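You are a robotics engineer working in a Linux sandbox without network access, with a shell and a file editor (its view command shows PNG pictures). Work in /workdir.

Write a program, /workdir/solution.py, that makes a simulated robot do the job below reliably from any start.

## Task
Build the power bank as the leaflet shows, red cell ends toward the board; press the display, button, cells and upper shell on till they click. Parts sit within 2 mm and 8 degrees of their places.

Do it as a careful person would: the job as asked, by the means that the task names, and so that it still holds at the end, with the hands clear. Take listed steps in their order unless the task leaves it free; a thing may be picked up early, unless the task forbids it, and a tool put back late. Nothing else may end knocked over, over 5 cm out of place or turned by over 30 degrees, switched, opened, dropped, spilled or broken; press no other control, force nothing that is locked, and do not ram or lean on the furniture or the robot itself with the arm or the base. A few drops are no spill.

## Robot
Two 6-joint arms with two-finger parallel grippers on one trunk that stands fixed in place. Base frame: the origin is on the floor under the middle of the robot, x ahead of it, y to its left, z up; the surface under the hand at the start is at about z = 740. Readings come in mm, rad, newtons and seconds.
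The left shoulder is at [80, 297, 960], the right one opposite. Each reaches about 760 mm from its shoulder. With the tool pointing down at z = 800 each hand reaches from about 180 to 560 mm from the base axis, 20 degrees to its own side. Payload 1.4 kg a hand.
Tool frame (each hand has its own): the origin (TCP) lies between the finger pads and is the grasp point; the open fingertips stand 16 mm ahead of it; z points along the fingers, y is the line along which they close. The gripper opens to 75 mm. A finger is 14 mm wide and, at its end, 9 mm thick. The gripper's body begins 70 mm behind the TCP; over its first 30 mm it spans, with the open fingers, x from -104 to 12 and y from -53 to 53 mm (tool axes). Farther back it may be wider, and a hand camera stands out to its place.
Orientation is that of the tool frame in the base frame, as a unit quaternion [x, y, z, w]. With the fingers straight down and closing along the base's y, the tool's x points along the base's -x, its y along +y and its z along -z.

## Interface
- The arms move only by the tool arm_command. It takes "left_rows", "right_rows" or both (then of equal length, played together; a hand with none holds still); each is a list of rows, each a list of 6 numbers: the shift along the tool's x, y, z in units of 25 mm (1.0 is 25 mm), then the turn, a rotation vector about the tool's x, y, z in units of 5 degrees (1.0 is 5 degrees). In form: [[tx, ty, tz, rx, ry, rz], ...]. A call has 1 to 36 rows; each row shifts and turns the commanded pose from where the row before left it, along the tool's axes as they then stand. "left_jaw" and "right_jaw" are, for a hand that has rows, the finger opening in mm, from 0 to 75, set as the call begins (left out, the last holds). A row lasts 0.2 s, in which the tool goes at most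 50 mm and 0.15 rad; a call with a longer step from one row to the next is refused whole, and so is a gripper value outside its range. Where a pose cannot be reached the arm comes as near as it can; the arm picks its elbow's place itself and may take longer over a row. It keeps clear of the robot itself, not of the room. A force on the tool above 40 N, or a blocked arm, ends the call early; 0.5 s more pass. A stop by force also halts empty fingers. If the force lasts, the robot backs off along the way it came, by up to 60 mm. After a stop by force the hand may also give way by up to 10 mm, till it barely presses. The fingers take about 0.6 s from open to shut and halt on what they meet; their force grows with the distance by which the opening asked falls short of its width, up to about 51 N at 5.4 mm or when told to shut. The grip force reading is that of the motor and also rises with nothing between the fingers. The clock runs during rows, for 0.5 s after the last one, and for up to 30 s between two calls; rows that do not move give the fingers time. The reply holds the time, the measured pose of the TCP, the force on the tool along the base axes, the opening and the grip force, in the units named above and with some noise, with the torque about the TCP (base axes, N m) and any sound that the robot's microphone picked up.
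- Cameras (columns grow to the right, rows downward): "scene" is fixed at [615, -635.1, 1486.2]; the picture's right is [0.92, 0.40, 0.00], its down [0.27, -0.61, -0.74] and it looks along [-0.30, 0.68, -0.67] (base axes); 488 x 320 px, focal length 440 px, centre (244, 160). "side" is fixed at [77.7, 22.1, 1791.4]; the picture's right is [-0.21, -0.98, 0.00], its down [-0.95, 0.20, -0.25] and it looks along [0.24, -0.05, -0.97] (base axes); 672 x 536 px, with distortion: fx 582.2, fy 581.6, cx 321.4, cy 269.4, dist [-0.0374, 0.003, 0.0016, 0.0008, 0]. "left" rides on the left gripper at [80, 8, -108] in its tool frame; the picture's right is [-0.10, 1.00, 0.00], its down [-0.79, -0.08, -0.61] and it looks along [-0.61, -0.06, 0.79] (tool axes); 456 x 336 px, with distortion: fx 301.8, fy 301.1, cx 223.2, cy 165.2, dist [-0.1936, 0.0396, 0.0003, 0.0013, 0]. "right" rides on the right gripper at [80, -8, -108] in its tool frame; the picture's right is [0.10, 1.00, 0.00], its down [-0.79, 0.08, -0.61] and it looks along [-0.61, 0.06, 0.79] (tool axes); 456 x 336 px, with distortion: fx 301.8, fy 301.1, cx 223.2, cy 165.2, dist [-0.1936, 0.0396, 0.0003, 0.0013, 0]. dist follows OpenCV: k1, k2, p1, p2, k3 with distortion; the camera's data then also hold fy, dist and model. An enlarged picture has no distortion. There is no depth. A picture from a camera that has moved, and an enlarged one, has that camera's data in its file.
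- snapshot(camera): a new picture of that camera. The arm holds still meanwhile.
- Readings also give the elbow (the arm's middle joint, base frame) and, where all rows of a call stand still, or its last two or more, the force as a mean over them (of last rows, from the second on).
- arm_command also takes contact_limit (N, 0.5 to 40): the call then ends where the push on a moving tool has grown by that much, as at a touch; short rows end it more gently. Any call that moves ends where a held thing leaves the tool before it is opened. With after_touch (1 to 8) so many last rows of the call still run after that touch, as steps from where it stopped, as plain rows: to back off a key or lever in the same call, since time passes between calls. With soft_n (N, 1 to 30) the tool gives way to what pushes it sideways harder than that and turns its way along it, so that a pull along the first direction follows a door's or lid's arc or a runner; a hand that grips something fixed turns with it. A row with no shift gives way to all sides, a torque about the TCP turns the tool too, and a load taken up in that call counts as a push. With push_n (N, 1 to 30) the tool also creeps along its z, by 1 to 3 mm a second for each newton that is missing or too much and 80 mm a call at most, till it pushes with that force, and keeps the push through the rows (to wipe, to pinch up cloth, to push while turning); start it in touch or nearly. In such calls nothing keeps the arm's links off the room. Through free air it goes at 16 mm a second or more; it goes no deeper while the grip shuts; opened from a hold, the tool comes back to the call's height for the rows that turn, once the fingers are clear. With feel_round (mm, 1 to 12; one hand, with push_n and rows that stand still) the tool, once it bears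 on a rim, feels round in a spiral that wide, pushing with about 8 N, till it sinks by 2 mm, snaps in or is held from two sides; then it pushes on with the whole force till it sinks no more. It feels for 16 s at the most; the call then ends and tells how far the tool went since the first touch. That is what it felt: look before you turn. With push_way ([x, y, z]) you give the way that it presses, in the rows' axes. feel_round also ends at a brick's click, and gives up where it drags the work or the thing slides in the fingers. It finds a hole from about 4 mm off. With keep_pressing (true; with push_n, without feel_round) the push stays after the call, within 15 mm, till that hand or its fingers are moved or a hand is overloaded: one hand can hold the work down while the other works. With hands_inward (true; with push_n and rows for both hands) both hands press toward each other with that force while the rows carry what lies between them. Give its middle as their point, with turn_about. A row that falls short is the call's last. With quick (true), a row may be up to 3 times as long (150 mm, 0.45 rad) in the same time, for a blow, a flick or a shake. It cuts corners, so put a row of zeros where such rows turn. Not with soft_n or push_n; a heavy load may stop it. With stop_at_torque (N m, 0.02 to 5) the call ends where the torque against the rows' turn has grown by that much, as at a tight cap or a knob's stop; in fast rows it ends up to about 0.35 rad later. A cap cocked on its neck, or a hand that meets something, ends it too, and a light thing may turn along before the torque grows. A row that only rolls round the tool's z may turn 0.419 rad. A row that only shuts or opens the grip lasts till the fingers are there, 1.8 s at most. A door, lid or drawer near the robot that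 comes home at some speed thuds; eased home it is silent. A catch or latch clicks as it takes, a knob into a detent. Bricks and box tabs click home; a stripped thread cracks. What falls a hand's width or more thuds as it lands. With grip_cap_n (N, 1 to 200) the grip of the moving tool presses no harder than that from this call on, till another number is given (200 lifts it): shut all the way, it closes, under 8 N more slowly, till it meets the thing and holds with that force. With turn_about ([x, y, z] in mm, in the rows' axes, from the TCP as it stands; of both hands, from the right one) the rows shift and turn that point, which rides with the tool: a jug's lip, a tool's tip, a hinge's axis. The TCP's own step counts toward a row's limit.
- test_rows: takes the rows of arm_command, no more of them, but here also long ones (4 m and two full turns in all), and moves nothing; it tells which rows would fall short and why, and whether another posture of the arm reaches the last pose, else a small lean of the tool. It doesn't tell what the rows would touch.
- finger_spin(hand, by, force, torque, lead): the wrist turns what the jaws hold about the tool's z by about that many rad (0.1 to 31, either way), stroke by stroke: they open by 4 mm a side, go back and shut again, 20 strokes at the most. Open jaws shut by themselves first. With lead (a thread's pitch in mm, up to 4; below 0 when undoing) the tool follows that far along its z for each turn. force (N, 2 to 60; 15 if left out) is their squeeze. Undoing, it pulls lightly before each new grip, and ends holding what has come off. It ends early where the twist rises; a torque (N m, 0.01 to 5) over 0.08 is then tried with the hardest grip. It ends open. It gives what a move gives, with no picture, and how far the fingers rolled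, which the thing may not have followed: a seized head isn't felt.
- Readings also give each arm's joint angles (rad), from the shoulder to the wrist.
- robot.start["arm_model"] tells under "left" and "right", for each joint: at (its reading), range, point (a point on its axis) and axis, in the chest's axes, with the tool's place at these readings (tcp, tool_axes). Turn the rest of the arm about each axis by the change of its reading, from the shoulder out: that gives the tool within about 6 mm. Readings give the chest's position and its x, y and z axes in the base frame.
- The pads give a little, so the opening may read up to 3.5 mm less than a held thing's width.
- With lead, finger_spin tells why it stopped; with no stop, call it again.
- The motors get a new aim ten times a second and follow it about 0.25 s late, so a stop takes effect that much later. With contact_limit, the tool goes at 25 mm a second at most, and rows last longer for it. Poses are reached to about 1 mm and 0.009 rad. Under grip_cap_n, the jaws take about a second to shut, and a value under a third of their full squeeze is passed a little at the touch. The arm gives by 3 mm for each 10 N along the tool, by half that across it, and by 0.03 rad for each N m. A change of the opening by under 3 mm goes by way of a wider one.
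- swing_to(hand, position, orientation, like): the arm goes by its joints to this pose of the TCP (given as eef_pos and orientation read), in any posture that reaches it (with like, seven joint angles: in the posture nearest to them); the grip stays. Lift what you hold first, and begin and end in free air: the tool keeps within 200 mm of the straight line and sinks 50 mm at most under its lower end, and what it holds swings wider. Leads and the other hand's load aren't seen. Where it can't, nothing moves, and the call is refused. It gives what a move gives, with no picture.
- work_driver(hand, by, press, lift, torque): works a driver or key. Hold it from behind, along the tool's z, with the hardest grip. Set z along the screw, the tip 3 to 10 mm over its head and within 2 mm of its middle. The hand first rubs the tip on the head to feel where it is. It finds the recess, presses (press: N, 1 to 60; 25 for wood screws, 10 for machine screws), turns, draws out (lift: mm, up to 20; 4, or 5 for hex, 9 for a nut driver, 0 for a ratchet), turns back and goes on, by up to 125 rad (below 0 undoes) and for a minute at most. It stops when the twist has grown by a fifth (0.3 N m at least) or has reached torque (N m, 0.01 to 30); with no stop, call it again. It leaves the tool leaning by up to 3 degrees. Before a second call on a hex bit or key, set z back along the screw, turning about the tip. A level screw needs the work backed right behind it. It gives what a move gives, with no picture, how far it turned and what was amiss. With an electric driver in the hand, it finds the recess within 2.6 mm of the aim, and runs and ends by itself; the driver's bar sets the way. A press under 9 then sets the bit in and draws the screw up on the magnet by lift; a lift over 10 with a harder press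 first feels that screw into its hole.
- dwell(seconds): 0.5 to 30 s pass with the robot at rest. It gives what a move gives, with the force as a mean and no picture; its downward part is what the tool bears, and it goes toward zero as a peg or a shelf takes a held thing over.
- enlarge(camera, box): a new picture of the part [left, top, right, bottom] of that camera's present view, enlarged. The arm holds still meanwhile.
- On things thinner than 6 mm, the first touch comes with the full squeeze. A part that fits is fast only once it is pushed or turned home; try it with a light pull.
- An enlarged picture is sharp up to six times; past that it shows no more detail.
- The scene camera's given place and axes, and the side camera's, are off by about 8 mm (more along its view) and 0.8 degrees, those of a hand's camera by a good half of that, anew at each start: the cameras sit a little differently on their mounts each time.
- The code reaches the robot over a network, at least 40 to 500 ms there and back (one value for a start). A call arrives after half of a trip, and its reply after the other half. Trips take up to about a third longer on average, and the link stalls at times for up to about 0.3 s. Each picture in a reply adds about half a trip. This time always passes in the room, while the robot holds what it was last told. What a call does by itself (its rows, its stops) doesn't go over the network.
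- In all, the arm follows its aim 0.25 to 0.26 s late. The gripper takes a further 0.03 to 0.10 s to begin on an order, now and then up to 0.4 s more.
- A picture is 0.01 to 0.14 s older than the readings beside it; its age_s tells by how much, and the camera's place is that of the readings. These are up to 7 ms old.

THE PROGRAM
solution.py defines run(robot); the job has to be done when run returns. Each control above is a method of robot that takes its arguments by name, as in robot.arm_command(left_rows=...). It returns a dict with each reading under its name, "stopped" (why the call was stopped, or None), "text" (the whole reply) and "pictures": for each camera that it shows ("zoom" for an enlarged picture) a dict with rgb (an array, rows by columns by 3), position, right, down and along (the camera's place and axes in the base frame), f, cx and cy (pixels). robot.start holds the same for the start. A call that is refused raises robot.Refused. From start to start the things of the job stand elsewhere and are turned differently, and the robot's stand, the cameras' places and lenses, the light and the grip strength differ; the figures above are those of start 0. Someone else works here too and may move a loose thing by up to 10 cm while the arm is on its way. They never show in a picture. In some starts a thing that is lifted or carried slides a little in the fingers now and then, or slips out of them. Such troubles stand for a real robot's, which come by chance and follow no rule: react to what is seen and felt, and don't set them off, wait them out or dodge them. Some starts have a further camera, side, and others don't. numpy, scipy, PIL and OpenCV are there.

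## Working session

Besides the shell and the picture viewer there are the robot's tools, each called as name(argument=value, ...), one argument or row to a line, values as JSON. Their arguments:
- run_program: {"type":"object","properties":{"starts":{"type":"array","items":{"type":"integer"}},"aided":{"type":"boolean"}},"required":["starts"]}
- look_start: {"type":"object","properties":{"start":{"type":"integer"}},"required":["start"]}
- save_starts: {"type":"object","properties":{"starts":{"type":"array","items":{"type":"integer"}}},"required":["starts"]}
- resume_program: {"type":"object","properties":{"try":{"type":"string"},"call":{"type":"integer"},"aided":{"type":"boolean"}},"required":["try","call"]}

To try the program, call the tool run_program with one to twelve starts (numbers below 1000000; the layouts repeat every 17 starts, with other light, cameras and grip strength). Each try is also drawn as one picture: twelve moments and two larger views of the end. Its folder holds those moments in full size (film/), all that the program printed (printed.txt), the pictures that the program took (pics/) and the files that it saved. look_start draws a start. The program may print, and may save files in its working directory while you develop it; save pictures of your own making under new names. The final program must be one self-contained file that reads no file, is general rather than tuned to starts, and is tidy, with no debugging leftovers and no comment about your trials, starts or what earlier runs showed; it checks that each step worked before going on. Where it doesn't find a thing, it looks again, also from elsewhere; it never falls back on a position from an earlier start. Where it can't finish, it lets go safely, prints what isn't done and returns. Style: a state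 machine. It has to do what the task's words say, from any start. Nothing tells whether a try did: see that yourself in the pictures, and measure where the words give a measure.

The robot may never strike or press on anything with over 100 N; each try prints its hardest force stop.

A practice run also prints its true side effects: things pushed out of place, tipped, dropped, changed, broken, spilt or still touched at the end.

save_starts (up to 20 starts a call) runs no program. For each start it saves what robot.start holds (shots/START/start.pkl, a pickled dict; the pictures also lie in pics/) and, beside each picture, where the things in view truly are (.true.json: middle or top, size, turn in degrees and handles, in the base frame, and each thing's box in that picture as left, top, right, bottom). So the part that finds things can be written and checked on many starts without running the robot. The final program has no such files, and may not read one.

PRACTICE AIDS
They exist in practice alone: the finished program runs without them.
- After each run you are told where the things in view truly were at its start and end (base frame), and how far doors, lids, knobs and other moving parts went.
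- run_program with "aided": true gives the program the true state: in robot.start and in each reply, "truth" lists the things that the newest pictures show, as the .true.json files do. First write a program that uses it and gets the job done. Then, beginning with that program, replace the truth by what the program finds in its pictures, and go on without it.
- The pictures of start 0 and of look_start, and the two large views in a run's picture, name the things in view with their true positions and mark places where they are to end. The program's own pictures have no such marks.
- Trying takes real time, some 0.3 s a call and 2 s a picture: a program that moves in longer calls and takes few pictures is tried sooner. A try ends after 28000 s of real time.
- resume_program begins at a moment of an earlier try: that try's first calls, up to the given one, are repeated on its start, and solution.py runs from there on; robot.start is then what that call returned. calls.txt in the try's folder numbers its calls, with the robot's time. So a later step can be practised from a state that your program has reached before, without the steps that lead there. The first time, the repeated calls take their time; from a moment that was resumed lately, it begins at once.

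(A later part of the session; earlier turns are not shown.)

```bash
cd /workdir; cat src/50_arm.py src/60_world.py
```

```text
# ---------------------------------------------------------------------------
# The arms. Joints: azimuth, shoulder, elbow, wrist pitch, wrist tilt, roll
# ---------------------------------------------------------------------------

SHOULDER = np.array([60.0, 300.0, 960.0])
SHOULDER_OUT, UPPER_ARM, FOREARM, FOREARM_BEND, WRIST_LINK = 20.0, 264.0, 252.2, 0.2402, 74.0
WRIST_IN_TOOL = np.array([-44.05, 0.0, -166.3])
JOINT_LOW = np.array([-2.4, -1.45, 0.55, -1.45, -1.4, -1.95])
JOINT_HIGH = np.array([2.4, 1.95, 2.95, 1.45, 1.4, 1.95])
JOINT_DRAG = np.array([0, 0.013, 0.010, 0.010, 0, 0])
DITHER = np.array([0.02, 0, 0, 0, 0.035, 0.04])
PLAY = np.array([1.2, 1.2, 1.2, 0.005, 0.005, 0.005])
MOST_TRIM = np.array([10, 10, 14, 0.05, 0.05, 0.05])
SETTLE_DROP = 25.0
CLEAR_HEIGHT = 870.0
OPEN = 75.0


def hand_pose(position, yaw=0.0, lean=0.0):
    """Fingers down and the camera toward the robot; a lean above zero points the fingers away from the camera."""
    return pose(position) @ turn(Z, yaw) @ turn(Y, math.pi - lean)


def tool_at(joints, sign):
    azimuth, shoulder, elbow, wrist, tilt, roll = joints.tolist()
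    fore, pitch = shoulder + elbow - FOREARM_BEND, shoulder + elbow + wrist
    out = SHOULDER_OUT + UPPER_ARM * math.sin(shoulder) + FOREARM * math.sin(fore) + WRIST_LINK * math.sin(pitch)
    up = UPPER_ARM * math.cos(shoulder) + FOREARM * math.cos(fore) + WRIST_LINK * math.cos(pitch)
    axes = rot((0, 0, azimuth)) @ rot((0, pitch, 0)) @ rot((tilt, 0, 0)) @ rot((0, 0, roll))
    centre = SHOULDER * (1, sign, 1) + (out * math.cos(azimuth), out * math.sin(azimuth), up)
    return pose(centre - axes @ WRIST_IN_TOOL, axes)


def joints_for(T, sign):
    """The joints that bring the tool to a pose, or as near as the stretched arm comes; for one pose or many."""
    x, z = T[..., :3, 0], T[..., :3, 2]
    centre = T[..., :3, 3] + T[..., :3, :3] @ WRIST_IN_TOOL - SHOULDER * (1, sign, 1)
    azimuth = np.arctan2(centre[..., 1], centre[..., 0])
    c, s = np.cos(azimuth), np.sin(azimuth)
    pitch = np.arctan2(z[..., 0] * c + z[..., 1] * s, z[..., 2]) % (2 * math.pi)
    tilt = np.arcsin(np.clip(z[..., 0] * s - z[..., 1] * c, -1, 1))
    out = np.hypot(centre[..., 0], centre[..., 1]) - SHOULDER_OUT - WRIST_LINK * np.sin(pitch)
    up = centre[..., 2] - WRIST_LINK * np.cos(pitch)
    bend = np.arccos(np.clip((out ** 2 + up ** 2 - UPPER_ARM ** 2 - FOREARM ** 2) / (2 * UPPER_ARM * FOREARM), -1, 1))
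    shoulder = np.arctan2(out, up) - np.arctan2(FOREARM * np.sin(bend), UPPER_ARM + FOREARM * np.cos(bend))
    elbow = bend + FOREARM_BEND
    unrolled = np.stack([np.cos(pitch) * c, np.cos(pitch) * s, -np.sin(pitch)], -1)
    roll = np.arctan2((np.cross(unrolled, x) * z).sum(-1), (unrolled * x).sum(-1))
    return np.stack([azimuth, shoulder, elbow, pitch - shoulder - elbow, tilt, roll], -1)


def camera_mount(sign):
    position = np.array([80.0, 8.0 * sign, -108.0])
    along = unit(-4 * Z - position)
    right = unit(np.cross(along, Z))
    return pose(position, np.c_[right, np.cross(along, right), along])


def between(A, B, step=30.0, angle=0.12):
    """Poses on the straight way from A to B, B included."""
    way, swing = B[:3, 3] - A[:3, 3], rotvec(inv(A) @ B)
    count = max(1, math.ceil(max(np.linalg.norm(way) / step, np.linalg.norm(swing) / angle)))
    return [pose(A[:3, 3] + way * k / count, A[:3, :3] @ rot(swing * k / count)) for k in range(1, count + 1)]


class Blocked(Exception):
    """A move was stopped on its way."""


class Arm:
    """One arm with its hand camera. Its methods take true poses; `command` is what the robot has been told."""

    def __init__(self, robot, belief, side):
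        self.robot, self.belief, self.side = robot, belief, side
        self.sign = 1 if side == "left" else -1
        self.lens = robot.start["pictures"][side]
        self.size = np.array(np.shape(self.lens["rgb"])[1::-1])
        self.offsets = belief.add(np.zeros(6), [0.025, 0.025, 0.025, 0.04, 0.04, 0.045])
        self.sag = belief.add(np.zeros(4), [0.02, 0.02, 0.02, 0.03])
        self.play = belief.add(np.eye(4), PLAY)
        self.mount = belief.add(camera_mount(self.sign), [3.5, 3.5, 5, 0.005, 0.005, 0.005])
        self.balance = self.joints = None
        self.trim = np.zeros(6)
        self.clicked = self.knows_fingers = False
        self.take(robot.start)
        self.command = tool_at(self.joints, self.sign)

    def take(self, reply):
        """Takes in a reply's readings. The farther the arm has gone, the less holds of what was known of its play."""
        a = reply[self.side + "_joint angles"]
        joints = np.array([-self.sign * a[0], a[1], a[3], a[4], self.sign * (math.pi / 2 - a[5]), -self.sign * a[6]])
        if self.joints is not None:
            keep = math.exp(-np.linalg.norm((joints - self.joints) * (4, 4, 3, 2, 2, 1)))
            self.play.value = untwist(keep * twist(self.play.value))
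            self.belief.loosen(self.play, PLAY * math.sqrt(1.08 - keep ** 2), keep)
        self.joints, self.width, self.push = joints, reply[self.side + "_width"], reply[self.side + "_force"][2]
        self.listen(reply)

    def listen(self, reply):
        heard = " ".join(line for line in reply["text"].splitlines() if line.startswith("heard"))
        self.clicked |= "snap" in heard or "click" in heard

    def bend(self, joints):
        """By how much the true joints differ from their readings."""
        _, shoulder, elbow, wrist, tilt, _ = joints.tolist()
        hand = 0.5 * math.sin(shoulder + elbow + wrist)
        fore = hand + 0.85 * math.sin(shoulder + elbow - FOREARM_BEND) - 0.7
        levers = np.array([fore + 0.9 * math.sin(shoulder) - 0.5, fore, hand, 0.3 * math.sin(tilt)])
        return self.offsets.value + np.r_[0, self.sag.value * levers, 0]

    def pose(self):
        return tool_at(self.joints + self.bend(self.joints), self.sign) @ self.play.value

    def eye(self):
        return self.pose() @ self.mount.value

    def reading_for(self, T, sinking=0):
        """The read pose for a true one, with what friction takes while the tool sinks (1), rises (-1) or rests (0)."""
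        joints = joints_for(T, self.sign)
        drag = JOINT_DRAG * np.tanh((joints_for(shift(z=-1) @ T, self.sign) - joints) / 4e-4)
        return tool_at(joints - self.bend(joints) + sinking * drag, self.sign)

    def aim(self, T, sinking=0, lead=None):
        """The command for a true pose."""
        lead = self.trim if lead is None else lead
        command = shift(*lead[:3]) @ self.reading_for(T, sinking) @ pose(rotation=rot(lead[3:]))
        return tool_at(np.clip(joints_for(command, self.sign), JOINT_LOW - 0.04, JOINT_HIGH + 0.04), self.sign)

    def lead(self):
        """How far the command lies ahead of the tool: a shift along the base's axes and a turn about the tool's."""
        read = self.reading_for(self.pose())
        return np.r_[self.command[:3, 3] - read[:3, 3], rotvec(inv(read) @ self.command)]

    def retrim(self, gain=1.0):
        """After settling, learns how far the command has to lie from where the tool is to be."""
        self.trim = np.clip(self.trim + gain * (self.lead() - self.trim), -MOST_TRIM, MOST_TRIM)

    def rows(self, commands):
        steps = [twist(inv(A) @ B) for A, B in zip([self.command, *commands], commands)]
        return {self.side + "_rows": (steps / np.repeat([25, 5 * DEG], 3)).tolist()}

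    def can_follow(self, commands, onward=None):
        """Asks whether these commands are in reach and, with a pose to go on to, the way there and the swaying on it."""
        some = commands[::-1 - len(commands) // 30][::-1]
        for T in () if onward is None else (some[-1], self.aim(onward)):
            some += [tool_at(joints_for(T, self.sign) + sway * DITHER, self.sign) for sway in (-1, 1)]
        return "every row is in reach" in self.robot.test_rows(**self.rows(some))["text"]

    def send(self, commands, **options):
        steps = []
        for T in commands:
            steps += between(steps[-1] if steps else self.command, T, 40, 0.145)
        for first in range(0, len(steps), 36):
            some = steps[first:first + 36]
            reply = self.robot.arm_command(**self.rows(some), **options)
            self.command = some[-1]
            self.take(reply)
            if reply["stopped"] or "out of reach" in reply["text"]:
                raise Blocked(f"the {self.side} arm was stopped: {reply['stopped'] or 'out of reach'}")

    def swing(self, T):
        """Goes to a pose in free air by the joints; the command is then known exactly again."""
        command = self.aim(T)
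        self.take(self.robot.swing_to(hand=self.side, position=command[:3, 3].tolist(),
                                      orientation=Rotation.from_matrix(command[:3, :3]).as_quat().tolist()))
        self.command = command

    def back_off(self):
        """After a stop, at which the robot has changed its command: gets clear and finds the command again."""
        outward = unit((self.pose()[:3, 3] - SHOULDER * (1, self.sign, 1)) * (1, 1, 0))
        rise = np.clip(CLEAR_HEIGHT - self.pose()[2, 3], 0, 60)
        for way in (rise * Z, 30 * (X + Z), 30 * (outward + Z), 30 * (Z - outward), 40 * X):
            self.command = tool_at(self.joints, self.sign)
            with contextlib.suppress(Blocked):
                self.send([shift(*way * share) @ self.command for share in (0.1, 0.3, 0.6, 1, 1)])
            with contextlib.suppress(self.robot.Refused):
                return self.swing(self.pose())

    def settle(self, T):
        """Comes down onto a pose, swaying less and less, so that friction leaves the arm alike each time.

        Like all fine moves, it ends with the strain taken off the joints, which would else creep on.
        """
        rests = 1 - np.arange(25) / 24
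        sinking = [joints_for(self.aim(shift(z=SETTLE_DROP * rest) @ T, 1), self.sign) for rest in rests]
        sways = [tool_at(joints + DITHER * rests[k] * (-1) ** (k // 2), self.sign) for k, joints in enumerate(sinking)]
        self.send(sways + 2 * sways[-1:] + [self.aim(T)])

    def move_down(self, depth, step=2.5):
        """Goes on straight down from a settled pose, or, for a depth below zero, straight up."""
        here, lead = self.pose(), self.lead()
        goal = shift(z=-depth) @ here
        path = [self.aim(T, math.copysign(1, depth), lead) for T in [here] + between(here, goal, step)]
        self.send(path + 2 * path[-1:] + [self.aim(goal, 0, lead)])

    def lower_to(self, height):
        """Goes down till the tool is at this height or something holds it back; gives the mm that are left."""
        top, sent = self.pose()[2, 3], 0.0
        friction = max(np.linalg.norm(self.pose()[:2, 3] - SHOULDER[:2] * (1, self.sign)) / 50, 8)
        while (left := self.pose()[2, 3] - height) > 0.8 and sent - (top - height - left) < friction:
            step = left - 2 if left > 6 else max(left, 1.5)
            self.move_down(step)
            sent += step
        return left

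    def lift_to(self, height):
        """Goes straight up till the tool is at least at this height."""
        for _ in range(3):
            if (left := height - self.pose()[2, 3]) > 0:
                self.move_down(-left - 6, 4)

    def press(self, force, lowest):
        """Pushes down till a click is heard, the force is reached or the tool has sunk too far; then eases off."""
        lead = self.lead()
        command = self.aim(self.pose(), 1, lead)
        for depth in np.arange(3, 3 * force, 3):
            if self.clicked or self.push > force or self.pose()[2, 3] < lowest:
                break
            self.send([shift(z=-depth) @ command] * 2)
        self.send(between(self.command, self.aim(self.pose(), 0, lead), 8))

    def jaws(self, width, force=200):
        self.send([self.command], **{self.side + "_jaw": float(np.clip(width, 0, OPEN))}, grip_cap_n=force)

    def pixels(self, points):
        """Where points lie in the camera's own, distorted view, in shares of its width and height."""
        local = apply(inv(self.eye()), points)
        flat = np.clip(local[:, :2] / np.maximum(local[:, 2:], 20), -1, 1)
        square = (flat ** 2).sum(1, keepdims=True)
        k1, k2 = self.lens.get("dist", np.zeros(2))[:2]
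        return ((self.lens["cx"], self.lens["cy"]) + self.lens["f"] * flat * (1 + k1 * square + k2 * square ** 2)) / self.size

    def picture(self, points=None, margin=0.0):
        """A new picture, enlarged so far that it just shows these points and so many mm about them."""
        middle, share = np.full(2, 0.5), 1.0
        if points is not None:
            pad = margin * self.lens["f"] / max(np.median(apply(inv(self.eye()), points)[:, 2]), 20) / self.size
            low, high = np.clip(self.pixels(points).min(0) - pad, 0, 1), np.clip(self.pixels(points).max(0) + pad, 0, 1)
            share = max((high - low).max(), 0.2)
            middle = np.clip((low + high) / 2, share / 2, 1 - share / 2)
        frame = np.rint(np.r_[(middle - share / 2) * self.size, (middle + share / 2) * self.size]).astype(int)
        reply = self.robot.enlarge(camera=self.side, box=frame.tolist())
        self.listen(reply)
        data = reply["pictures"]["zoom"]
        if self.balance is None:
            self.balance = bench_tone(data["rgb"])
        return Picture(data, USUAL_BENCH_TONE if self.balance is None else self.balance, self.eye())


# ---------------------------------------------------------------------------
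# The things on the bench
# ---------------------------------------------------------------------------

BENCH_TOP, MAT_THICKNESS = 740.0, 3.0
FINGER_SHAPES = [Shape([(UNKNOWN, points) for _, points in finger_solids(0) if points[:, 1].mean() * sign > 0])
                 for sign in (1, -1)]
GRIPPER_BODY = Shape([box(UNKNOWN, (-104, 15), both(60), (-100, -58))])


def hand_shapes(arm):
    hand = arm.pose()
    return [(GRIPPER_BODY, hand)] + [(shape, hand @ shift(y=sign * arm.width / 2))
                                     for shape, sign in zip(FINGER_SHAPES, (1, -1))]


@dataclass
class Ground:
    """What a thing rests on: how far that rises over the bench, and the doubt in its height and its slope."""
    rise: float = 0.0
    mm: float = 0.3
    slope: float = 0.004


class Thing:
    """A part. Its node is its pose on the bench, or in the frame of the arm or the shell that carries it."""

    def __init__(self, kind, belief):
        self.kind, self.belief = kind, belief
        self.node = belief.add(SAME, np.zeros(6))
        self.carrier = None
        self.known = self.confirmed = False

    def pose(self):
        return self.node.value if self.carrier is None else self.carrier.pose() @ self.node.value

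    def middle(self):
        return apply(self.pose(), self.kind.shape.middle)

    def points(self):
        return apply(self.pose(), self.kind.shape.points)

    def hand_to(self, carrier):
        self.belief.assign(self.node, self.pose if carrier is None else lambda: inv(carrier.pose()) @ self.pose())
        self.carrier = carrier

    def grip(self, arm, grasp):
        """Takes in that the fingers have shut on it, and so drawn it square between them."""
        if grasp.rough:
            return self.swing_into(arm)
        self.hand_to(arm)
        across = np.abs(grasp.G[:3, 1])
        self.belief.loosen(self.node, np.r_[0.4 + 3 * across, 0.15 - 0.13 * across])

        def off_centre():
            D = self.node.value @ grasp.G
            return np.array([apply(D, FINGERTIP)[1], D[1, 0], D[1, 2]])

        self.belief.observe(off_centre, np.diag(np.array([0.15, 0.008, 0.015]) ** -2))

    def swing_into(self, arm):
        """Takes in that the fingers have turned it on the bench till it was as narrow as their opening."""
        tips, closing = apply(arm.pose(), FINGERTIP), arm.pose()[:3, 1]

        def across(angle):
            return (apply(about(tips, Z, angle), self.points()) - tips) @ closing

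        angle = min(np.arange(-90, 91) * DEG, key=lambda angle: abs(np.ptp(across(angle)) - arm.width) + 4 * abs(angle))
        moved = pose(-closing * (across(angle).min() + across(angle).max()) / 2) @ about(tips, Z, angle)
        self.belief.assign(self.node, lambda: moved @ self.node.value)
        self.hand_to(arm)
        self.loosen(4, 0.15, 1)

    def slack(self, mm, angle, off_plane=0.1):
        """The covariance of its sliding and turning so far between the pads or on the bench, and a share of it off them."""
        normal = self.node.value[1 if isinstance(self.carrier, Arm) else 2, :3]
        along = np.outer(normal, normal)
        plane, visible = np.eye(3) - along, np.diag([float(axis != self.kind.spin) for axis in range(3)])
        motion = block_diag(mm * (plane + off_plane * along), angle * visible @ (along + off_plane * plane))
        motion[:3] += np.cross(self.kind.shape.middle, motion[3:].T).T
        return motion @ motion.T

    def loosen(self, *amounts):
        self.belief.loosen(self.node, self.slack(*amounts))

    def put(self, T, carrier=None, sigma=(20, 20, 20, 0.25, 0.25, 0.25)):
        """Forgets where it was and takes it to be about here."""
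        self.carrier, self.known, self.node.value = carrier, True, T
        self.belief.loosen(self.node, sigma, keep=0)

    def rest(self, ground):
        """Takes in that it rests on some ground, but not in what is plainly seen to be otherwise."""
        face, points = self.kind.face_down(self.pose()), self.kind.shape.points
        foot = self.kind.shape.middle + face * ((points - self.kind.shape.middle) @ face).max()
        level = np.array([axis for axis in np.eye(3) if abs(axis @ face) < 0.5])
        sigma = np.array([ground.slope, ground.slope, ground.mm])
        if self.kind.spin is not None and not face[self.kind.spin]:
            sigma[:2][level[:, self.kind.spin] == 0] = 0.004

        def error():
            return np.r_[level @ self.pose()[2, :3], apply(self.pose(), foot)[2] - BENCH_TOP - ground.rise]

        odd = error() ** 2 > 9 * (self.belief.spread(error).diagonal() + sigma ** 2)
        self.belief.observe(error, np.diag(1 / (sigma ** 2 + odd * error() ** 2)))


class World:
    def __init__(self, robot):
        self.belief = Belief()
        self.arms = [Arm(robot, self.belief, side) for side in ("left", "right")]
        self.things = [Thing(kind, self.belief) for kind in KINDS for _ in range(kind.number)]
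        self.shell = self.things[0]
        self.seated = {}    # the things that sit in their seats, by the number of their step

    def riders(self, carrier):
        return [thing for thing in self.things if thing.known and thing.carrier is carrier]

    def loose(self, kind):
        return [thing for thing in self.things if thing.kind is kind and thing not in self.seated.values()]

    def whole_shape(self, thing):
        """A thing's shape, with all that sits in it."""
        added = [(colour, apply(rider.node.value, points)) for rider in self.seated.values() if rider.carrier is thing
                 for colour, points in rider.kind.solids]
        return Shape(thing.kind.solids + added) if added else thing.kind.shape

    def scene(self, arm, without=None):
        """What may hide a thing from an arm's camera, or show behind it."""
        gone = [without, *(self.seated.values() if without is self.shell or not self.shell.known else ())]
        return hand_shapes(arm) + [(thing.kind.shape, thing.pose()) for thing in self.things
                                   if thing.known and thing not in gone]

    def take_in(self, arm, thing, picture, fit):
        back = inv(fit.T) @ picture.eye
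        self.belief.observe(lambda: twist(back @ inv(arm.eye()) @ thing.pose()), fit.information, fit.pull)
        picture.eye = arm.eye()

    def find_fingers(self, arm, picture):
        """Learns from the fingers how the camera sits on the hand."""
        shape, picture.eye = Shape(finger_solids(arm.width)), arm.mount.value
        spread = self.belief.spread(lambda: inv(arm.mount.value))
        reach = picture.f / 130 * (1 + 2.5 * math.sqrt(spread[1, 1]))
        fit = fit_shape(picture, shape, slide_shape(picture, shape, SAME, (), reach), SAME, spread)
        if fit.support > 0.5:
            back = inv(fit.T) @ picture.eye
            self.belief.observe(lambda: twist(back @ inv(arm.mount.value)), fit.information, fit.pull)
        picture.eye = arm.eye()
        return fit.support > 0.5

    def doubt(self, arm, thing):
        """The covariance of a thing's pose as an arm's camera sees it."""
        return self.belief.spread(lambda: inv(arm.eye()) @ thing.pose())

    def measure(self, arm, thing, picture, slack, veils=()):
        """Seeks a thing in a picture where it should be, then up to `slack` mm from there; tells whether it is found."""
        picture.eye = arm.eye()
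        shape, T, others = self.whole_shape(thing), thing.pose(), [*self.scene(arm, thing), *veils]
        spread = self.doubt(arm, thing)

        def seek(mm):
            loose = spread + thing.slack(mm, min(mm / shape.reach, 0.2))
            reach = 2.5 * picture.scale(thing.middle()) * math.sqrt(loose.diagonal()[:3].max())
            return fit_shape(picture, shape, slide_shape(picture, shape, T, others, reach), T, loose, others)

        fit = seek(0.7)
        if fit.support < 0.85:
            fit = max((fit.support + 0.08, 0, fit), *((wide.support, 1, wide) for wide in [seek(slack / 2)]))[2]
        if fit.support < 0.5 or fit.count < (7 if fit.support > 0.8 else 15):
            return False
        stray = twist(inv(T) @ fit.T)
        if stray @ np.linalg.solve(np.eye(6) + fit.information @ spread, fit.information @ stray) > 20:
            moved = np.linalg.norm(apply(fit.T, shape.middle) - apply(T, shape.middle))
            thing.loosen(0.3 + moved, 0.005 + np.linalg.norm(stray[3:]))
        self.take_in(arm, thing, picture, fit)
        return True

    def see(self, arm, thing, slack=6.0, points=None):
        """Measures a thing in a new picture of it, or of these points."""
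        margin = 3 + slack + 2 * math.sqrt(self.doubt(arm, thing).diagonal()[:3].max())
        return self.measure(arm, thing, arm.picture(thing.points() if points is None else points, margin), slack)

    def seat_error(self, arm, thing, seat):
        """How far from its seat a part shows, in mm across the line of sight; endless where it does not show there."""
        shape = thing.kind.shape
        veil = Shape([box(UNKNOWN, *zip(shape.low - 2, shape.high + 2))])
        thing.put(seat, self.shell, np.zeros(6))
        picture = arm.picture(thing.points(), 26)
        if thing.kind is not UPPER and not self.measure(arm, self.shell, picture, 6, [(veil, thing.pose())]):
            return math.inf
        T, others, scale = thing.pose(), self.scene(arm, thing), picture.scale(thing.middle())
        fits = [fit_shape(picture, shape, start, T, thing.slack(mm, 0.03 * mm, 1), others)
                for start, mm in ((T, 1.2), (slide_shape(picture, shape, T, others, 7 * scale), 4))]
        fit = fits[fits[1].support > fits[0].support + 0.1]
        thing.loosen(3, 0.1, 1)
        if fit.support < 0.45:
            return math.inf
        self.take_in(arm, thing, picture, fit)
        moved = picture.project(apply(fit.T, shape.points)) - picture.project(apply(T, shape.points))
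        return float(np.linalg.norm(moved, axis=1).max() / scale)
```

```bash
cd /workdir; cat src/65_search.py src/70_room.py
```

```text
# ---------------------------------------------------------------------------
# Finding things
# ---------------------------------------------------------------------------

WIDEST_PART = 60.0


class Window:
    """A square grid of samples about a point of a picture, to compare a shape's colours with."""

    def __init__(self, picture, kind, shape, point, others, margin, grain):
        self.picture, self.shape = picture, shape
        self.step = max(grain * picture.scale(point), 1.0)
        self.half, self.margin = (math.ceil(mm * picture.scale(point) / self.step) for mm in (1.2 * shape.reach, margin))
        offsets = self.step * np.arange(-self.half - self.margin, self.half + self.margin + 1)
        self.pixels = picture.project(point) + np.stack(np.meshgrid(offsets, offsets), -1)
        behind = picture.render(others, self.pixels.reshape(-1, 2))[1].reshape(self.pixels.shape[:2])
        self.visible = picture.holds(self.pixels) & (behind != UNKNOWN)
        other = np.maximum(picture.suits(behind, self.pixels), picture.suits(BACKGROUND, self.pixels)) + 0.01
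        self.gains, self.weights = {}, np.ones(len(COLOURS))
        for colour in set(shape.colour) - {UNKNOWN}:
            own = picture.suits(colour, self.pixels)
            self.gains[colour] = np.float32(self.visible * (own - other) / (own + other))
        # The floor, a wall or a sheet may have the part's colour, but they are too wide to be the part.
        main, radius = self.gains[shape.colour[0]], 0.65 * WIDEST_PART * picture.scale(point) / self.step
        core = cv2.distanceTransform(np.uint8(main > 0), cv2.DIST_L2, 3) > radius
        main[cv2.distanceTransform(np.uint8(~core), cv2.DIST_L2, 3) < radius] = -0.5
        if kind.signs is not None:
            self.weights[kind.signs] = 6
        if HOLE in self.gains:
            self.gains[HOLE] = -main
        # Metal mirrors what is about it, so those colours tell nothing against it.
        self.mirrored = other > picture.suits(METAL, self.pixels) + 0.02
        if METAL in self.gains:
            self.gains[METAL][self.mirrored] = 0

    def colours(self, T, pixels):
        return self.picture.render([(self.shape, T)], pixels.reshape(-1, 2))[1].reshape(pixels.shape[:2])

    def best_shift(self, T):
        """The shape's score where it fits best, and its pose moved there across the bench."""
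        drawn = self.colours(T, self.pixels[self.margin:-self.margin, self.margin:-self.margin])
        scores = sum(self.weights[colour] * cv2.matchTemplate(gain, np.float32(drawn == colour), cv2.TM_CCORR)
                     for colour, gain in self.gains.items())
        moved = (np.unravel_index(scores.argmax(), scores.shape)[::-1] - np.full(2, self.margin)) * self.step
        middle = apply(T, self.shape.middle)
        there = self.picture.onto_plane(self.picture.project(middle) + moved, middle[2])[0]
        return float(scores.max()), pose(there - middle) @ T

    def likeness(self, T):
        """How well the colours in and about the shape suit it, up to 1, and the share of it that is in view."""
        drawn = self.colours(T, self.pixels)
        inside = drawn != BACKGROUND
        rim = cv2.dilate(np.uint8(inside), np.ones((2 * self.margin + 1,) * 2)) > cv2.dilate(np.uint8(inside), np.ones((3, 3)))
        own = sum(self.weights[colour] * gain[drawn == colour].sum() for colour, gain in self.gains.items())
        spill = (self.gains[self.shape.colour[0]][rim] > 0).sum()
        counted = self.weights[drawn[inside & self.visible & (drawn != UNKNOWN) & ~(self.mirrored & (drawn == METAL))]].sum()
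        return (own - spill) / (counted + spill + 1), (inside & self.visible).sum() / (inside.sum() + 1)


def mark_evidence(picture, T, others, middle, radius, hole):
    """From -1 to 1: whether a round hole, or a plain place, shows where it should; 0 where that is out of sight."""
    angles = np.arange(24) * 15 * DEG
    rings = np.array([0.2, 0.45, 0.7, 1.25, 1.5])[:, None, None] * np.c_[np.cos(angles), np.sin(angles), 0 * angles]
    points = apply(T, middle + radius * rings).reshape(-1, 3)
    pixels = picture.project(points)
    facing = unit(picture.eye[:3, 3] - apply(T, middle)) @ T[:3, 2] * (1 if middle[2] > 0 else -1)
    hidden = picture.render(others, pixels)[0] < apply(inv(picture.eye), points)[:, 2] - 3
    if facing * radius * picture.scale(points[0]) < 2 or facing < 0.25 or hidden.any() or not picture.holds(pixels).all():
        return 0.0
    tone = cv2.remap(picture.tone[..., 0], np.float32(pixels[None]), None, cv2.INTER_LINEAR).reshape(5, -1)
    off = np.abs(tone - np.median(tone[3:]))
    inside, rim = off[:3].mean(), off[3:].mean()
    return float(np.clip((inside - 1.5 * rim - 0.04 if hole else 0.1 - inside - rim) / 0.05, -1, 1))


def likeness(picture, kind, shape, T, others):
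    alike, in_view = Window(picture, kind, shape, apply(T, shape.middle), others, 4, shape.reach / 70).likeness(T)
    return alike + 0.1 * sum(mark_evidence(picture, T, others, *mark) for mark in kind.marks), in_view


@dataclass
class Match:
    fit: Fit
    likeness: float
    in_view: float

    def sure(self):
        return self.likeness > 0.45 and self.fit.support > 0.6 and self.fit.count >= 15 and self.in_view > 0.7

    def rank(self):
        return self.likeness + self.fit.support / 2 + 0.03 * self.fit.T[2, 2]


def recognise(picture, kind, shape, point, others, tumbled=False):
    """Tries a shape in all the ways in which it can rest near a point, or has tumbled there; gives the best match."""
    window = Window(picture, kind, shape, point + 8 * Z, others, shape.reach, shape.reach / 22)
    guesses = []
    for face in kind.faces:
        yaws = np.arange(1 if kind.spin is not None and face[kind.spin] and not tumbled else 24) * 15 * DEG
        tilts = [about(shape.middle, axis, angle * DEG) for number, axis in enumerate(np.eye(3)) for angle in (-28, 28)
                 if tumbled and not axis @ face and number != kind.spin]
        for tilt in [SAME, *tilts]:
            tries = [window.best_shift(kind.resting(face, point, yaw) @ tilt) for yaw in yaws]
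            guesses += [(score, T) for k, (score, T) in enumerate(tries)
                        if score >= max(tries[k - 1][0], tries[(k + 1) % len(tries)][0])]
    guesses.sort(key=lambda guess: -guess[0])
    matches = []
    for score, T in guesses[:10 if tumbled else 6]:
        if score < 0.7 * guesses[0][0]:
            break
        near = Window(picture, kind, shape, apply(T, shape.middle), others, shape.reach / 6, shape.reach / 35)
        for axis in (Z, X, Y, Z, X, Y) if tumbled else (Z,):
            turned = (about(apply(T, shape.middle), axis, angle * DEG) @ T for angle in (0, -3, 3, -6, 6, -9, 9))
            T = max(map(near.best_shift, turned), key=lambda guess: guess[0])[1]
        tilt = 0.05 if shape.reach > 50 else 0.12
        fit = fit_shape(picture, shape, T, T, np.diag(np.square([5, 5, 5, tilt, tilt, tilt])), others)
        matches.append(Match(fit, *likeness(picture, kind, shape, fit.T, others)))
    return max(matches, default=Match(Fit(SAME), -1, 0), key=Match.rank)


def patches(picture, kind, scene, shell=None):
    """Points under the patches of a kind's colour that lie amid bench or mat, or on a shell; the largest first."""
    own, ground, covered = picture.suits(kind.colour), picture.suits(BACKGROUND), picture.covered(scene, 5)
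    mask, upon = (own > 0.1) & (own > ground), np.zeros_like(covered)
    if shell is not None:
        upon = picture.covered([shell], 5) & ~picture.covered([entry for entry in scene if entry[0] is not shell[0]], 3)
        thick = np.ones((math.ceil(2.5 * picture.scale(shell[1][:3, 3])),) * 2)
        upon &= cv2.morphologyEx(np.uint8(mask & (own > picture.suits(WHITE))), cv2.MORPH_OPEN, thick) > 0
    mask = cv2.morphologyEx(np.uint8(mask & ~covered | upon), cv2.MORPH_CLOSE, np.ones((3, 3)))
    _, labels, sizes, centres = cv2.connectedComponentsWithStats(mask)
    reach, found = kind.shape.reach, []
    ring = (reach + 8) * np.array([(math.cos(a), math.sin(a), 0) for a in np.arange(24) * 15 * DEG])
    for (_, _, width, height, area), centre, raised in zip(sizes[1:], centres[1:], np.bincount(labels.ravel(), upon.ravel())[1:]):
        point = picture.onto_plane(centre, BENCH_TOP + 8 + 7 * raised / area)[0]
        scale = picture.scale(point)
        if area < max(5, (0.15 * reach * scale) ** 2) or max(width, height) > (3 * reach * kind.number + 10) * scale:
            continue
        around = picture.project(point + ring)
        u, v = np.int32(around[picture.holds(around)].T)
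        if (ground[v, u] > 0.03).sum() > 0.35 * (~covered[v, u]).sum() or raised:
            found.append((-area, len(found), point - 8 * Z))
    return [point for _, _, point in sorted(found)]


def ground_under(picture, shape, T, others):
    """What a thing rests on, judged by the colours about its foot."""
    foot = apply(T, shape.corners) * (1, 1, 0)
    foot = cv2.convexHull(np.float32(foot[:, :2]))[:, 0]
    rim = np.linspace(foot, np.roll(foot, 1, 0), 8).reshape(-1, 2)
    away = rim - rim.mean(0)
    rim += 4 * away / np.linalg.norm(away, axis=1, keepdims=True)
    pixels = picture.project(np.c_[rim, np.full(len(rim), BENCH_TOP)])
    owner = picture.render([(shape, T), *others], pixels)[2]
    free = picture.holds(pixels) & ((owner < 0) | (owner > len(FINGER_SHAPES) + 1))
    bench, mat = (picture.suits(colour, pixels[free]) for colour in (BENCH, MAT))
    bench, mat = (((a > b) & (a > 0.005)).sum() / (free.sum() + 0.1) for a, b in ((bench, mat), (mat, bench)))
    if bench + mat < 0.6:
        return Ground(5, 6, 0.25)
    return Ground() if mat < 0.03 and bench > 0.8 else Ground(MAT_THICKNESS * mat / (bench + mat), 1.3, 0.05)


class Finder:
    def __init__(self, world):
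        self.world = world
        self.misses = []    # kinds and places at which a thing was looked for closely, in vain
        self.leads = []     # kinds and places that are worth a closer look, each with its promise

    def adopt(self, arm, thing, picture, match):
        ground = ground_under(picture, self.world.whole_shape(thing), match.fit.T, self.world.scene(arm, thing))
        thing.put(match.fit.T)
        thing.confirmed = False
        self.world.take_in(arm, thing, picture, match.fit)
        thing.rest(ground)

    def match(self, arm, thing, picture, point):
        """The best match near a point. A thing that has been lost may have fallen, and lie in any way."""
        shape, others = self.world.whole_shape(thing), self.world.scene(arm, thing)
        match = recognise(picture, thing.kind, shape, point, others)
        if self.was_lost(thing.kind) and match.likeness > 0.1 and match.rank() < 1.25:
            tumbled = recognise(picture, thing.kind, shape, point, others, True)
            match = tumbled if tumbled.rank() > match.rank() + 0.08 else match
        return match

    def was_lost(self, kind):
        return any(lost is kind for lost, _ in self.misses)

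    def examine(self, arm, thing, point):
        """Looks closely at a point, and takes a thing to lie there if it surely shows."""
        shape = self.world.whole_shape(thing)
        for _ in range(2):
            picture = arm.picture([point + 8 * Z], 1.2 * shape.reach + 12)
            match = self.match(arm, thing, picture, point)
            middle = apply(match.fit.T, shape.middle)
            if match.likeness < 0.3 or picture.holds(picture.project(apply(match.fit.T, shape.points))).all():
                break
            point = np.r_[middle[:2], point[2]]
        misses = sum(kind is thing.kind and np.linalg.norm(middle - place) < 12 for kind, place in self.misses)
        if match.sure() and misses < 4:
            self.adopt(arm, thing, picture, match)
        elif match.likeness > 0.35 and match.fit.support > 0.4 and not misses:
            self.leads.append((match.rank(), thing.kind, middle))

    def best_leads(self, kinds):
        """Takes the few most promising places for these kinds off the list."""
        places = []
        for _, kind, place in sorted(self.leads, key=lambda lead: -lead[0]):
            if kind in kinds and all(np.linalg.norm(place - other) > 50 for other in places):
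                places.append(place)
        self.leads = [lead for lead in self.leads if lead[1] not in kinds]
        return places[:3]

    def in_view(self, arm, thing, picture):
        corners = apply(thing.pose(), thing.kind.shape.corners)
        hidden = picture.render(hand_shapes(arm), picture.project(corners))[2] >= 0
        return (np.abs(arm.pixels(corners) - 0.5) < 0.48).all() and not hidden.any()

    def spot(self, arm, picture):
        """Goes through a wide picture: measures the loose things known to be in it, and seeks the missing ones."""
        for kind in KINDS:
            for thing in self.world.loose(kind):
                picture.eye = arm.eye()
                if thing.known and thing.carrier is None and self.in_view(arm, thing, picture):
                    thing.known = self.world.see(arm, thing)
        for kind in KINDS:
            tried, shell = [], self.world.shell
            upon = (LOWER.shape, shell.pose()) if shell.known and self.was_lost(kind) else None
            while missing := [thing for thing in self.world.loose(kind) if not thing.known]:
                picture.eye = arm.eye()
                points = [point for point in patches(picture, kind, self.world.scene(arm), upon)
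                          if all(np.linalg.norm(point - old) > 0.6 * kind.shape.reach for old in tried)]
                if not points or len(tried) >= 5 + kind.number:
                    break
                tried.append(points[0])
                self.examine(arm, missing[0], points[0])

    def confirm(self, arm, thing):
        """Looks at a thing from near by; tells whether it lies as was thought, and else learns how it does."""
        shape, point = self.world.whole_shape(thing), np.r_[thing.middle()[:2], max(thing.points()[:, 2].min(), BENCH_TOP)]
        picture = arm.picture(thing.points(), 14)
        seen = self.world.measure(arm, thing, picture, 10)
        match = self.match(arm, thing, picture, point)
        before = likeness(picture, thing.kind, shape, thing.pose(), self.world.scene(arm, thing))[0]
        if match.sure() and (not seen or match.likeness > before + 0.06 and match.in_view > 0.95):
            self.adopt(arm, thing, picture, match)
            return False
        if not seen:
            self.lose(arm, thing)
        agrees = np.abs(apply(match.fit.T, shape.corners) - apply(thing.pose(), shape.corners)).max() < 15
        thing.confirmed |= bool(seen and agrees and match.sure() and match.in_view > 0.9)
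        return seen

    def lose(self, arm, thing):
        """Notes that a thing is not where it was, and looks round for it."""
        self.misses.append((thing.kind, thing.middle()))
        self.leads.append((1.0, thing.kind, np.r_[thing.middle()[:2], BENCH_TOP]))
        thing.hand_to(None)
        thing.known = False
        self.spot(arm, arm.picture())


# ---------------------------------------------------------------------------
# The room about the hands: a map of heights
# ---------------------------------------------------------------------------

GRID = 2.0
HOVER = 7.0     # how far the hand keeps over what it is not to touch
MAP_X, MAP_Y = np.arange(0, 900, GRID), np.arange(-640, 640, GRID)
MAP_CELLS = np.stack(np.meshgrid(MAP_X, MAP_Y, indexing="ij"), -1)
EASY_ELBOW = 1.15     # an arm that is stretched farther is hard to steer
BEAM_FRONT, BEAM_TOP, TRUNK_FRONT, COLUMN_RADIUS, COLUMN_TOP = 175.0, 870.0, 70.0, 90.0, 1050.0


def cells_of(points):
    rows = np.clip(((points[..., 0] - MAP_X[0]) / GRID + 0.5).astype(np.int32), 0, len(MAP_X) - 1)
    return rows, np.clip(((points[..., 1] - MAP_Y[0]) / GRID + 0.5).astype(np.int32), 0, len(MAP_Y) - 1)


def disc(radius):
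    return cv2.getStructuringElement(cv2.MORPH_ELLIPSE, (2 * round(radius / GRID) + 1,) * 2)


def largest_outline(mask):
    """The convex outline of the largest patch in a mask."""
    outlines = cv2.findContours(mask, cv2.RETR_EXTERNAL, cv2.CHAIN_APPROX_SIMPLE)[0]
    return cv2.convexHull(max(outlines, key=cv2.contourArea, default=np.zeros((1, 1, 2), np.int32)))


def finger_points(width):
    """Points on both fingers' faces, close together at the tips."""
    points = []
    for z in (16, 12, 8, 3, -5, -24, -52):
        back = np.interp(z, (-52, HEEL[2], 3, 13), (-66, HEEL[0], -16, -FINGER_WIDTH / 2))
        thick = np.interp(z, (-66, -14), (31, FINGER_THICKNESS))
        for x in np.linspace(back, FINGER_WIDTH / 2, 4 if z > 0 else 8):
            points += [(x, sign * (width / 2 + y), z) for sign in (1, -1) for y in (0, thick)]
    return np.array(points)


BODY_POINTS = np.array([(x, y, z) for z in (-70, -100, -170) for x in np.linspace(-104, 12, 6)
                        for y in np.linspace(-53, 53, 5) if z == -70 or x in (-104, 12) or abs(y) == 53])
OPEN_TIPS = FINGERTIP + box(0, both(FINGER_WIDTH / 2), both(25), (0,))[1]
CAMERA_POINTS = np.vstack([apply(camera_mount(sign), box(0, both(13), both(13), (-24, 1))[1]) for sign in (1, -1)])


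class Room:
    """Where the hand cameras have seen bare bench or mat. All else behind it or beyond its far edges counts as tall."""

    def __init__(self):
        self.views, self.drawn = [], False
        self.bench, self.beneath = np.zeros((2, *MAP_CELLS.shape[:2]), bool)
        self.ground = np.full(MAP_CELLS.shape[:2], BENCH_TOP, np.float32)
        self.inside = np.full(MAP_CELLS.shape[:2], -100, np.float32)

    def add(self, arm, picture):
        """Keeps a picture, with the readings from which its camera's pose follows."""
        label = np.select([picture.covered(hand_shapes(arm), 9), picture.suits(BENCH) > 0.1, picture.suits(MAT) > 0.1], [0, 1, 2])
        self.views.append((arm, arm.joints, picture, np.uint8(label)))

    def draw(self, things):
        """Draws the map anew. What lies under these things counts as bench."""
        self.beneath |= Clearance(self, things).wide > BENCH_TOP + MAT_THICKNESS
        cells = np.dstack([MAP_CELLS, np.full(MAP_CELLS.shape[:2], BENCH_TOP)])
        seen = np.zeros((3, *MAP_CELLS.shape[:2]), bool)
        for arm, joints, picture, label in self.views:
            picture.eye = tool_at(joints + arm.bend(joints), arm.sign) @ arm.mount.value
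            found = cv2.remap(label, np.float32(picture.project(cells)), None, cv2.INTER_NEAREST)
            seen |= found == np.arange(3)[:, None, None]
        bench, mat = (cv2.morphologyEx(np.uint8(mask), cv2.MORPH_OPEN, disc(8)) for mask in seen[1:])
        mat = cv2.fillConvexPoly(np.zeros_like(mat), largest_outline(cv2.morphologyEx(mat, cv2.MORPH_CLOSE, disc(16))), 1)
        free = cv2.morphologyEx(bench | mat, cv2.MORPH_CLOSE, disc(44))
        under = self.beneath & cv2.fillConvexPoly(np.zeros_like(free), largest_outline(free), 1)
        bench, free = bench | under, free | under
        behind = free[cells_of(MAP_CELLS * np.linspace(0.3, 1, 40)[:, None, None, None])].any(0)
        corners = MAP_CELLS[tuple(cv2.approxPolyDP(largest_outline(free), 3, True)[:, 0].T[::-1])]
        for a, b in zip(corners, np.roll(corners, 1, 0)):
            outward = np.array([b[1] - a[1], a[0] - b[0]])
            outward *= np.sign(outward @ (a - corners.mean(0)))
            if np.linalg.norm(outward) > 80 and outward @ a > 0:
                behind |= MAP_CELLS @ outward > a @ outward
        tall = cv2.morphologyEx(np.uint8(behind & (free == 0)), cv2.MORPH_OPEN, disc(16))
        self.inside = GRID * (cv2.distanceTransform(tall, cv2.DIST_L2, 5) - cv2.distanceTransform(1 - tall, cv2.DIST_L2, 5))
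        self.drawn = True
        self.bench = (cv2.erode(bench, disc(8)) > 0) & (cv2.dilate(mat, disc(8)) == 0) & (cv2.erode(free, disc(24)) > 0)
        self.ground = np.float32(BENCH_TOP + MAT_THICKNESS * cv2.erode(mat, disc(6)))


class Clearance:
    """Rates hand poses against the room and some things in it."""

    def __init__(self, room, things):
        self.room = room
        tops, solids = np.zeros_like(room.ground), []
        for thing in things:
            T = thing.pose()
            solids += [apply(T, points) for _, points in thing.kind.solids]
        for points in sorted(solids, key=lambda points: points[:, 2].max()):
            cv2.fillConvexPoly(tops, cv2.convexHull(np.stack(cells_of(points)[::-1], -1)), points[:, 2].max())
        self.tops, self.near = tops, cv2.dilate(tops, disc(2))
        self.wide = np.maximum(cv2.dilate(tops, disc(12)) + HOVER, room.ground)

    def reach_cost(self, arm, poses):
        """Low where the arm has room to move about these poses, endless where it cannot take them."""
        joints = joints_for(poses, arm.sign)
        readings = joints - arm.offsets.value
        spare = np.minimum(readings - JOINT_LOW, JOINT_HIGH - readings).min(-1)
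        possible = (spare > 0) & (joints[..., 2] > JOINT_LOW[2]) & (poses[..., 1, 3] * arm.sign > -140)
        stretch = np.clip((EASY_ELBOW - readings[..., 2]) / 0.16, 0, None)
        return np.where(possible, np.clip(1 - spare / 0.2, 0, 1) ** 2 + stretch ** 2, np.inf)

    def body_cost(self, poses, load=OPEN_TIPS):
        """The cost of how near the gripper's body, its camera and a load come to the bench, the robot and tall things.

        Tall things may lean back, as a card that stands there does, so a high point may reach over them at a price.
        """
        points = np.vstack([CAMERA_POINTS, BODY_POINTS, load]) @ poses[:, :3, :3].transpose(0, 2, 1) + poses[:, None, :3, 3]
        where, height = cells_of(points), points[..., 2] - BENCH_TOP
        inside = self.room.inside[where]
        low = (points[..., 2] - self.wide[where])[:, :points.shape[1] - len(load)].min(1)
        fouls = np.maximum((inside - 0.33 * height + 8).max(1), 1 - low)
        x, y, z = np.moveaxis(points, -1, 0)
        column = np.maximum(COLUMN_RADIUS - np.hypot(x - SHOULDER[0], np.abs(y) - SHOULDER[1]), TRUNK_FRONT - x)
        robot = np.maximum(np.minimum(BEAM_FRONT - x, BEAM_TOP - z), np.minimum(column, COLUMN_TOP - z)).max(1)
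        fouls = np.maximum(fouls, robot)
        return (np.where(fouls > 0, 50 + fouls, 0) + np.clip(inside.max(1) + 25, 0, None) / 15
                + np.clip(3 - low / 4, 0, 3) + np.clip(4 + robot / 5, 0, 4))

    def finger_cost(self, poses, width):
        """The cost of how near the fingers come to other things while they open from this width."""
        cost = 0.0
        for play, tops, price in ((5, self.tops, 8.0), (9, self.tops, 3.0), (9, self.near, 3.0), (16, self.near, 0.5)):
            points = finger_points(min(width + play, OPEN)) @ poses[:, :3, :3].transpose(0, 2, 1) + poses[:, None, :3, 3]
            cost = cost + price * (points[..., 2] < tops[cells_of(points)] + 2).sum(1) ** 0.25
        return cost

    def play(self, T, width):
        """How much wider than a part the fingers can be on their way down to it."""
        for play in (18, 13, 9):
            points = apply(T, np.vstack([finger_points(width + more) for more in (6, play + 2)]))
            if (points[:, 2] > self.near[cells_of(points)] + 2).all():
                return play
        return 6

    def lift(self, T, width):
        """How far a hand has to rise from a pose to hover over all things, with its fingers at any opening up to this."""
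        points = apply(T, np.vstack([finger_points(opening) for opening in np.linspace(0, min(width, OPEN), 4)]))
        return float((self.wide[cells_of(points)] - points[:, 2]).max())

    def cost(self, arm, poses, width):
        cost = self.reach_cost(arm, poses) + 2 * (1 + poses[:, 2, 2])
        cost += self.reach_cost(arm, shift(z=20) @ poses) + np.minimum(self.reach_cost(arm, shift(z=50) @ poses), 3)
        some = np.flatnonzero(np.isfinite(cost))
        for part in np.array_split(some, 1 + len(some) // 2000):
            cost[part] += self.body_cost(poses[part]) + self.finger_cost(poses[part], width)
        return cost
```

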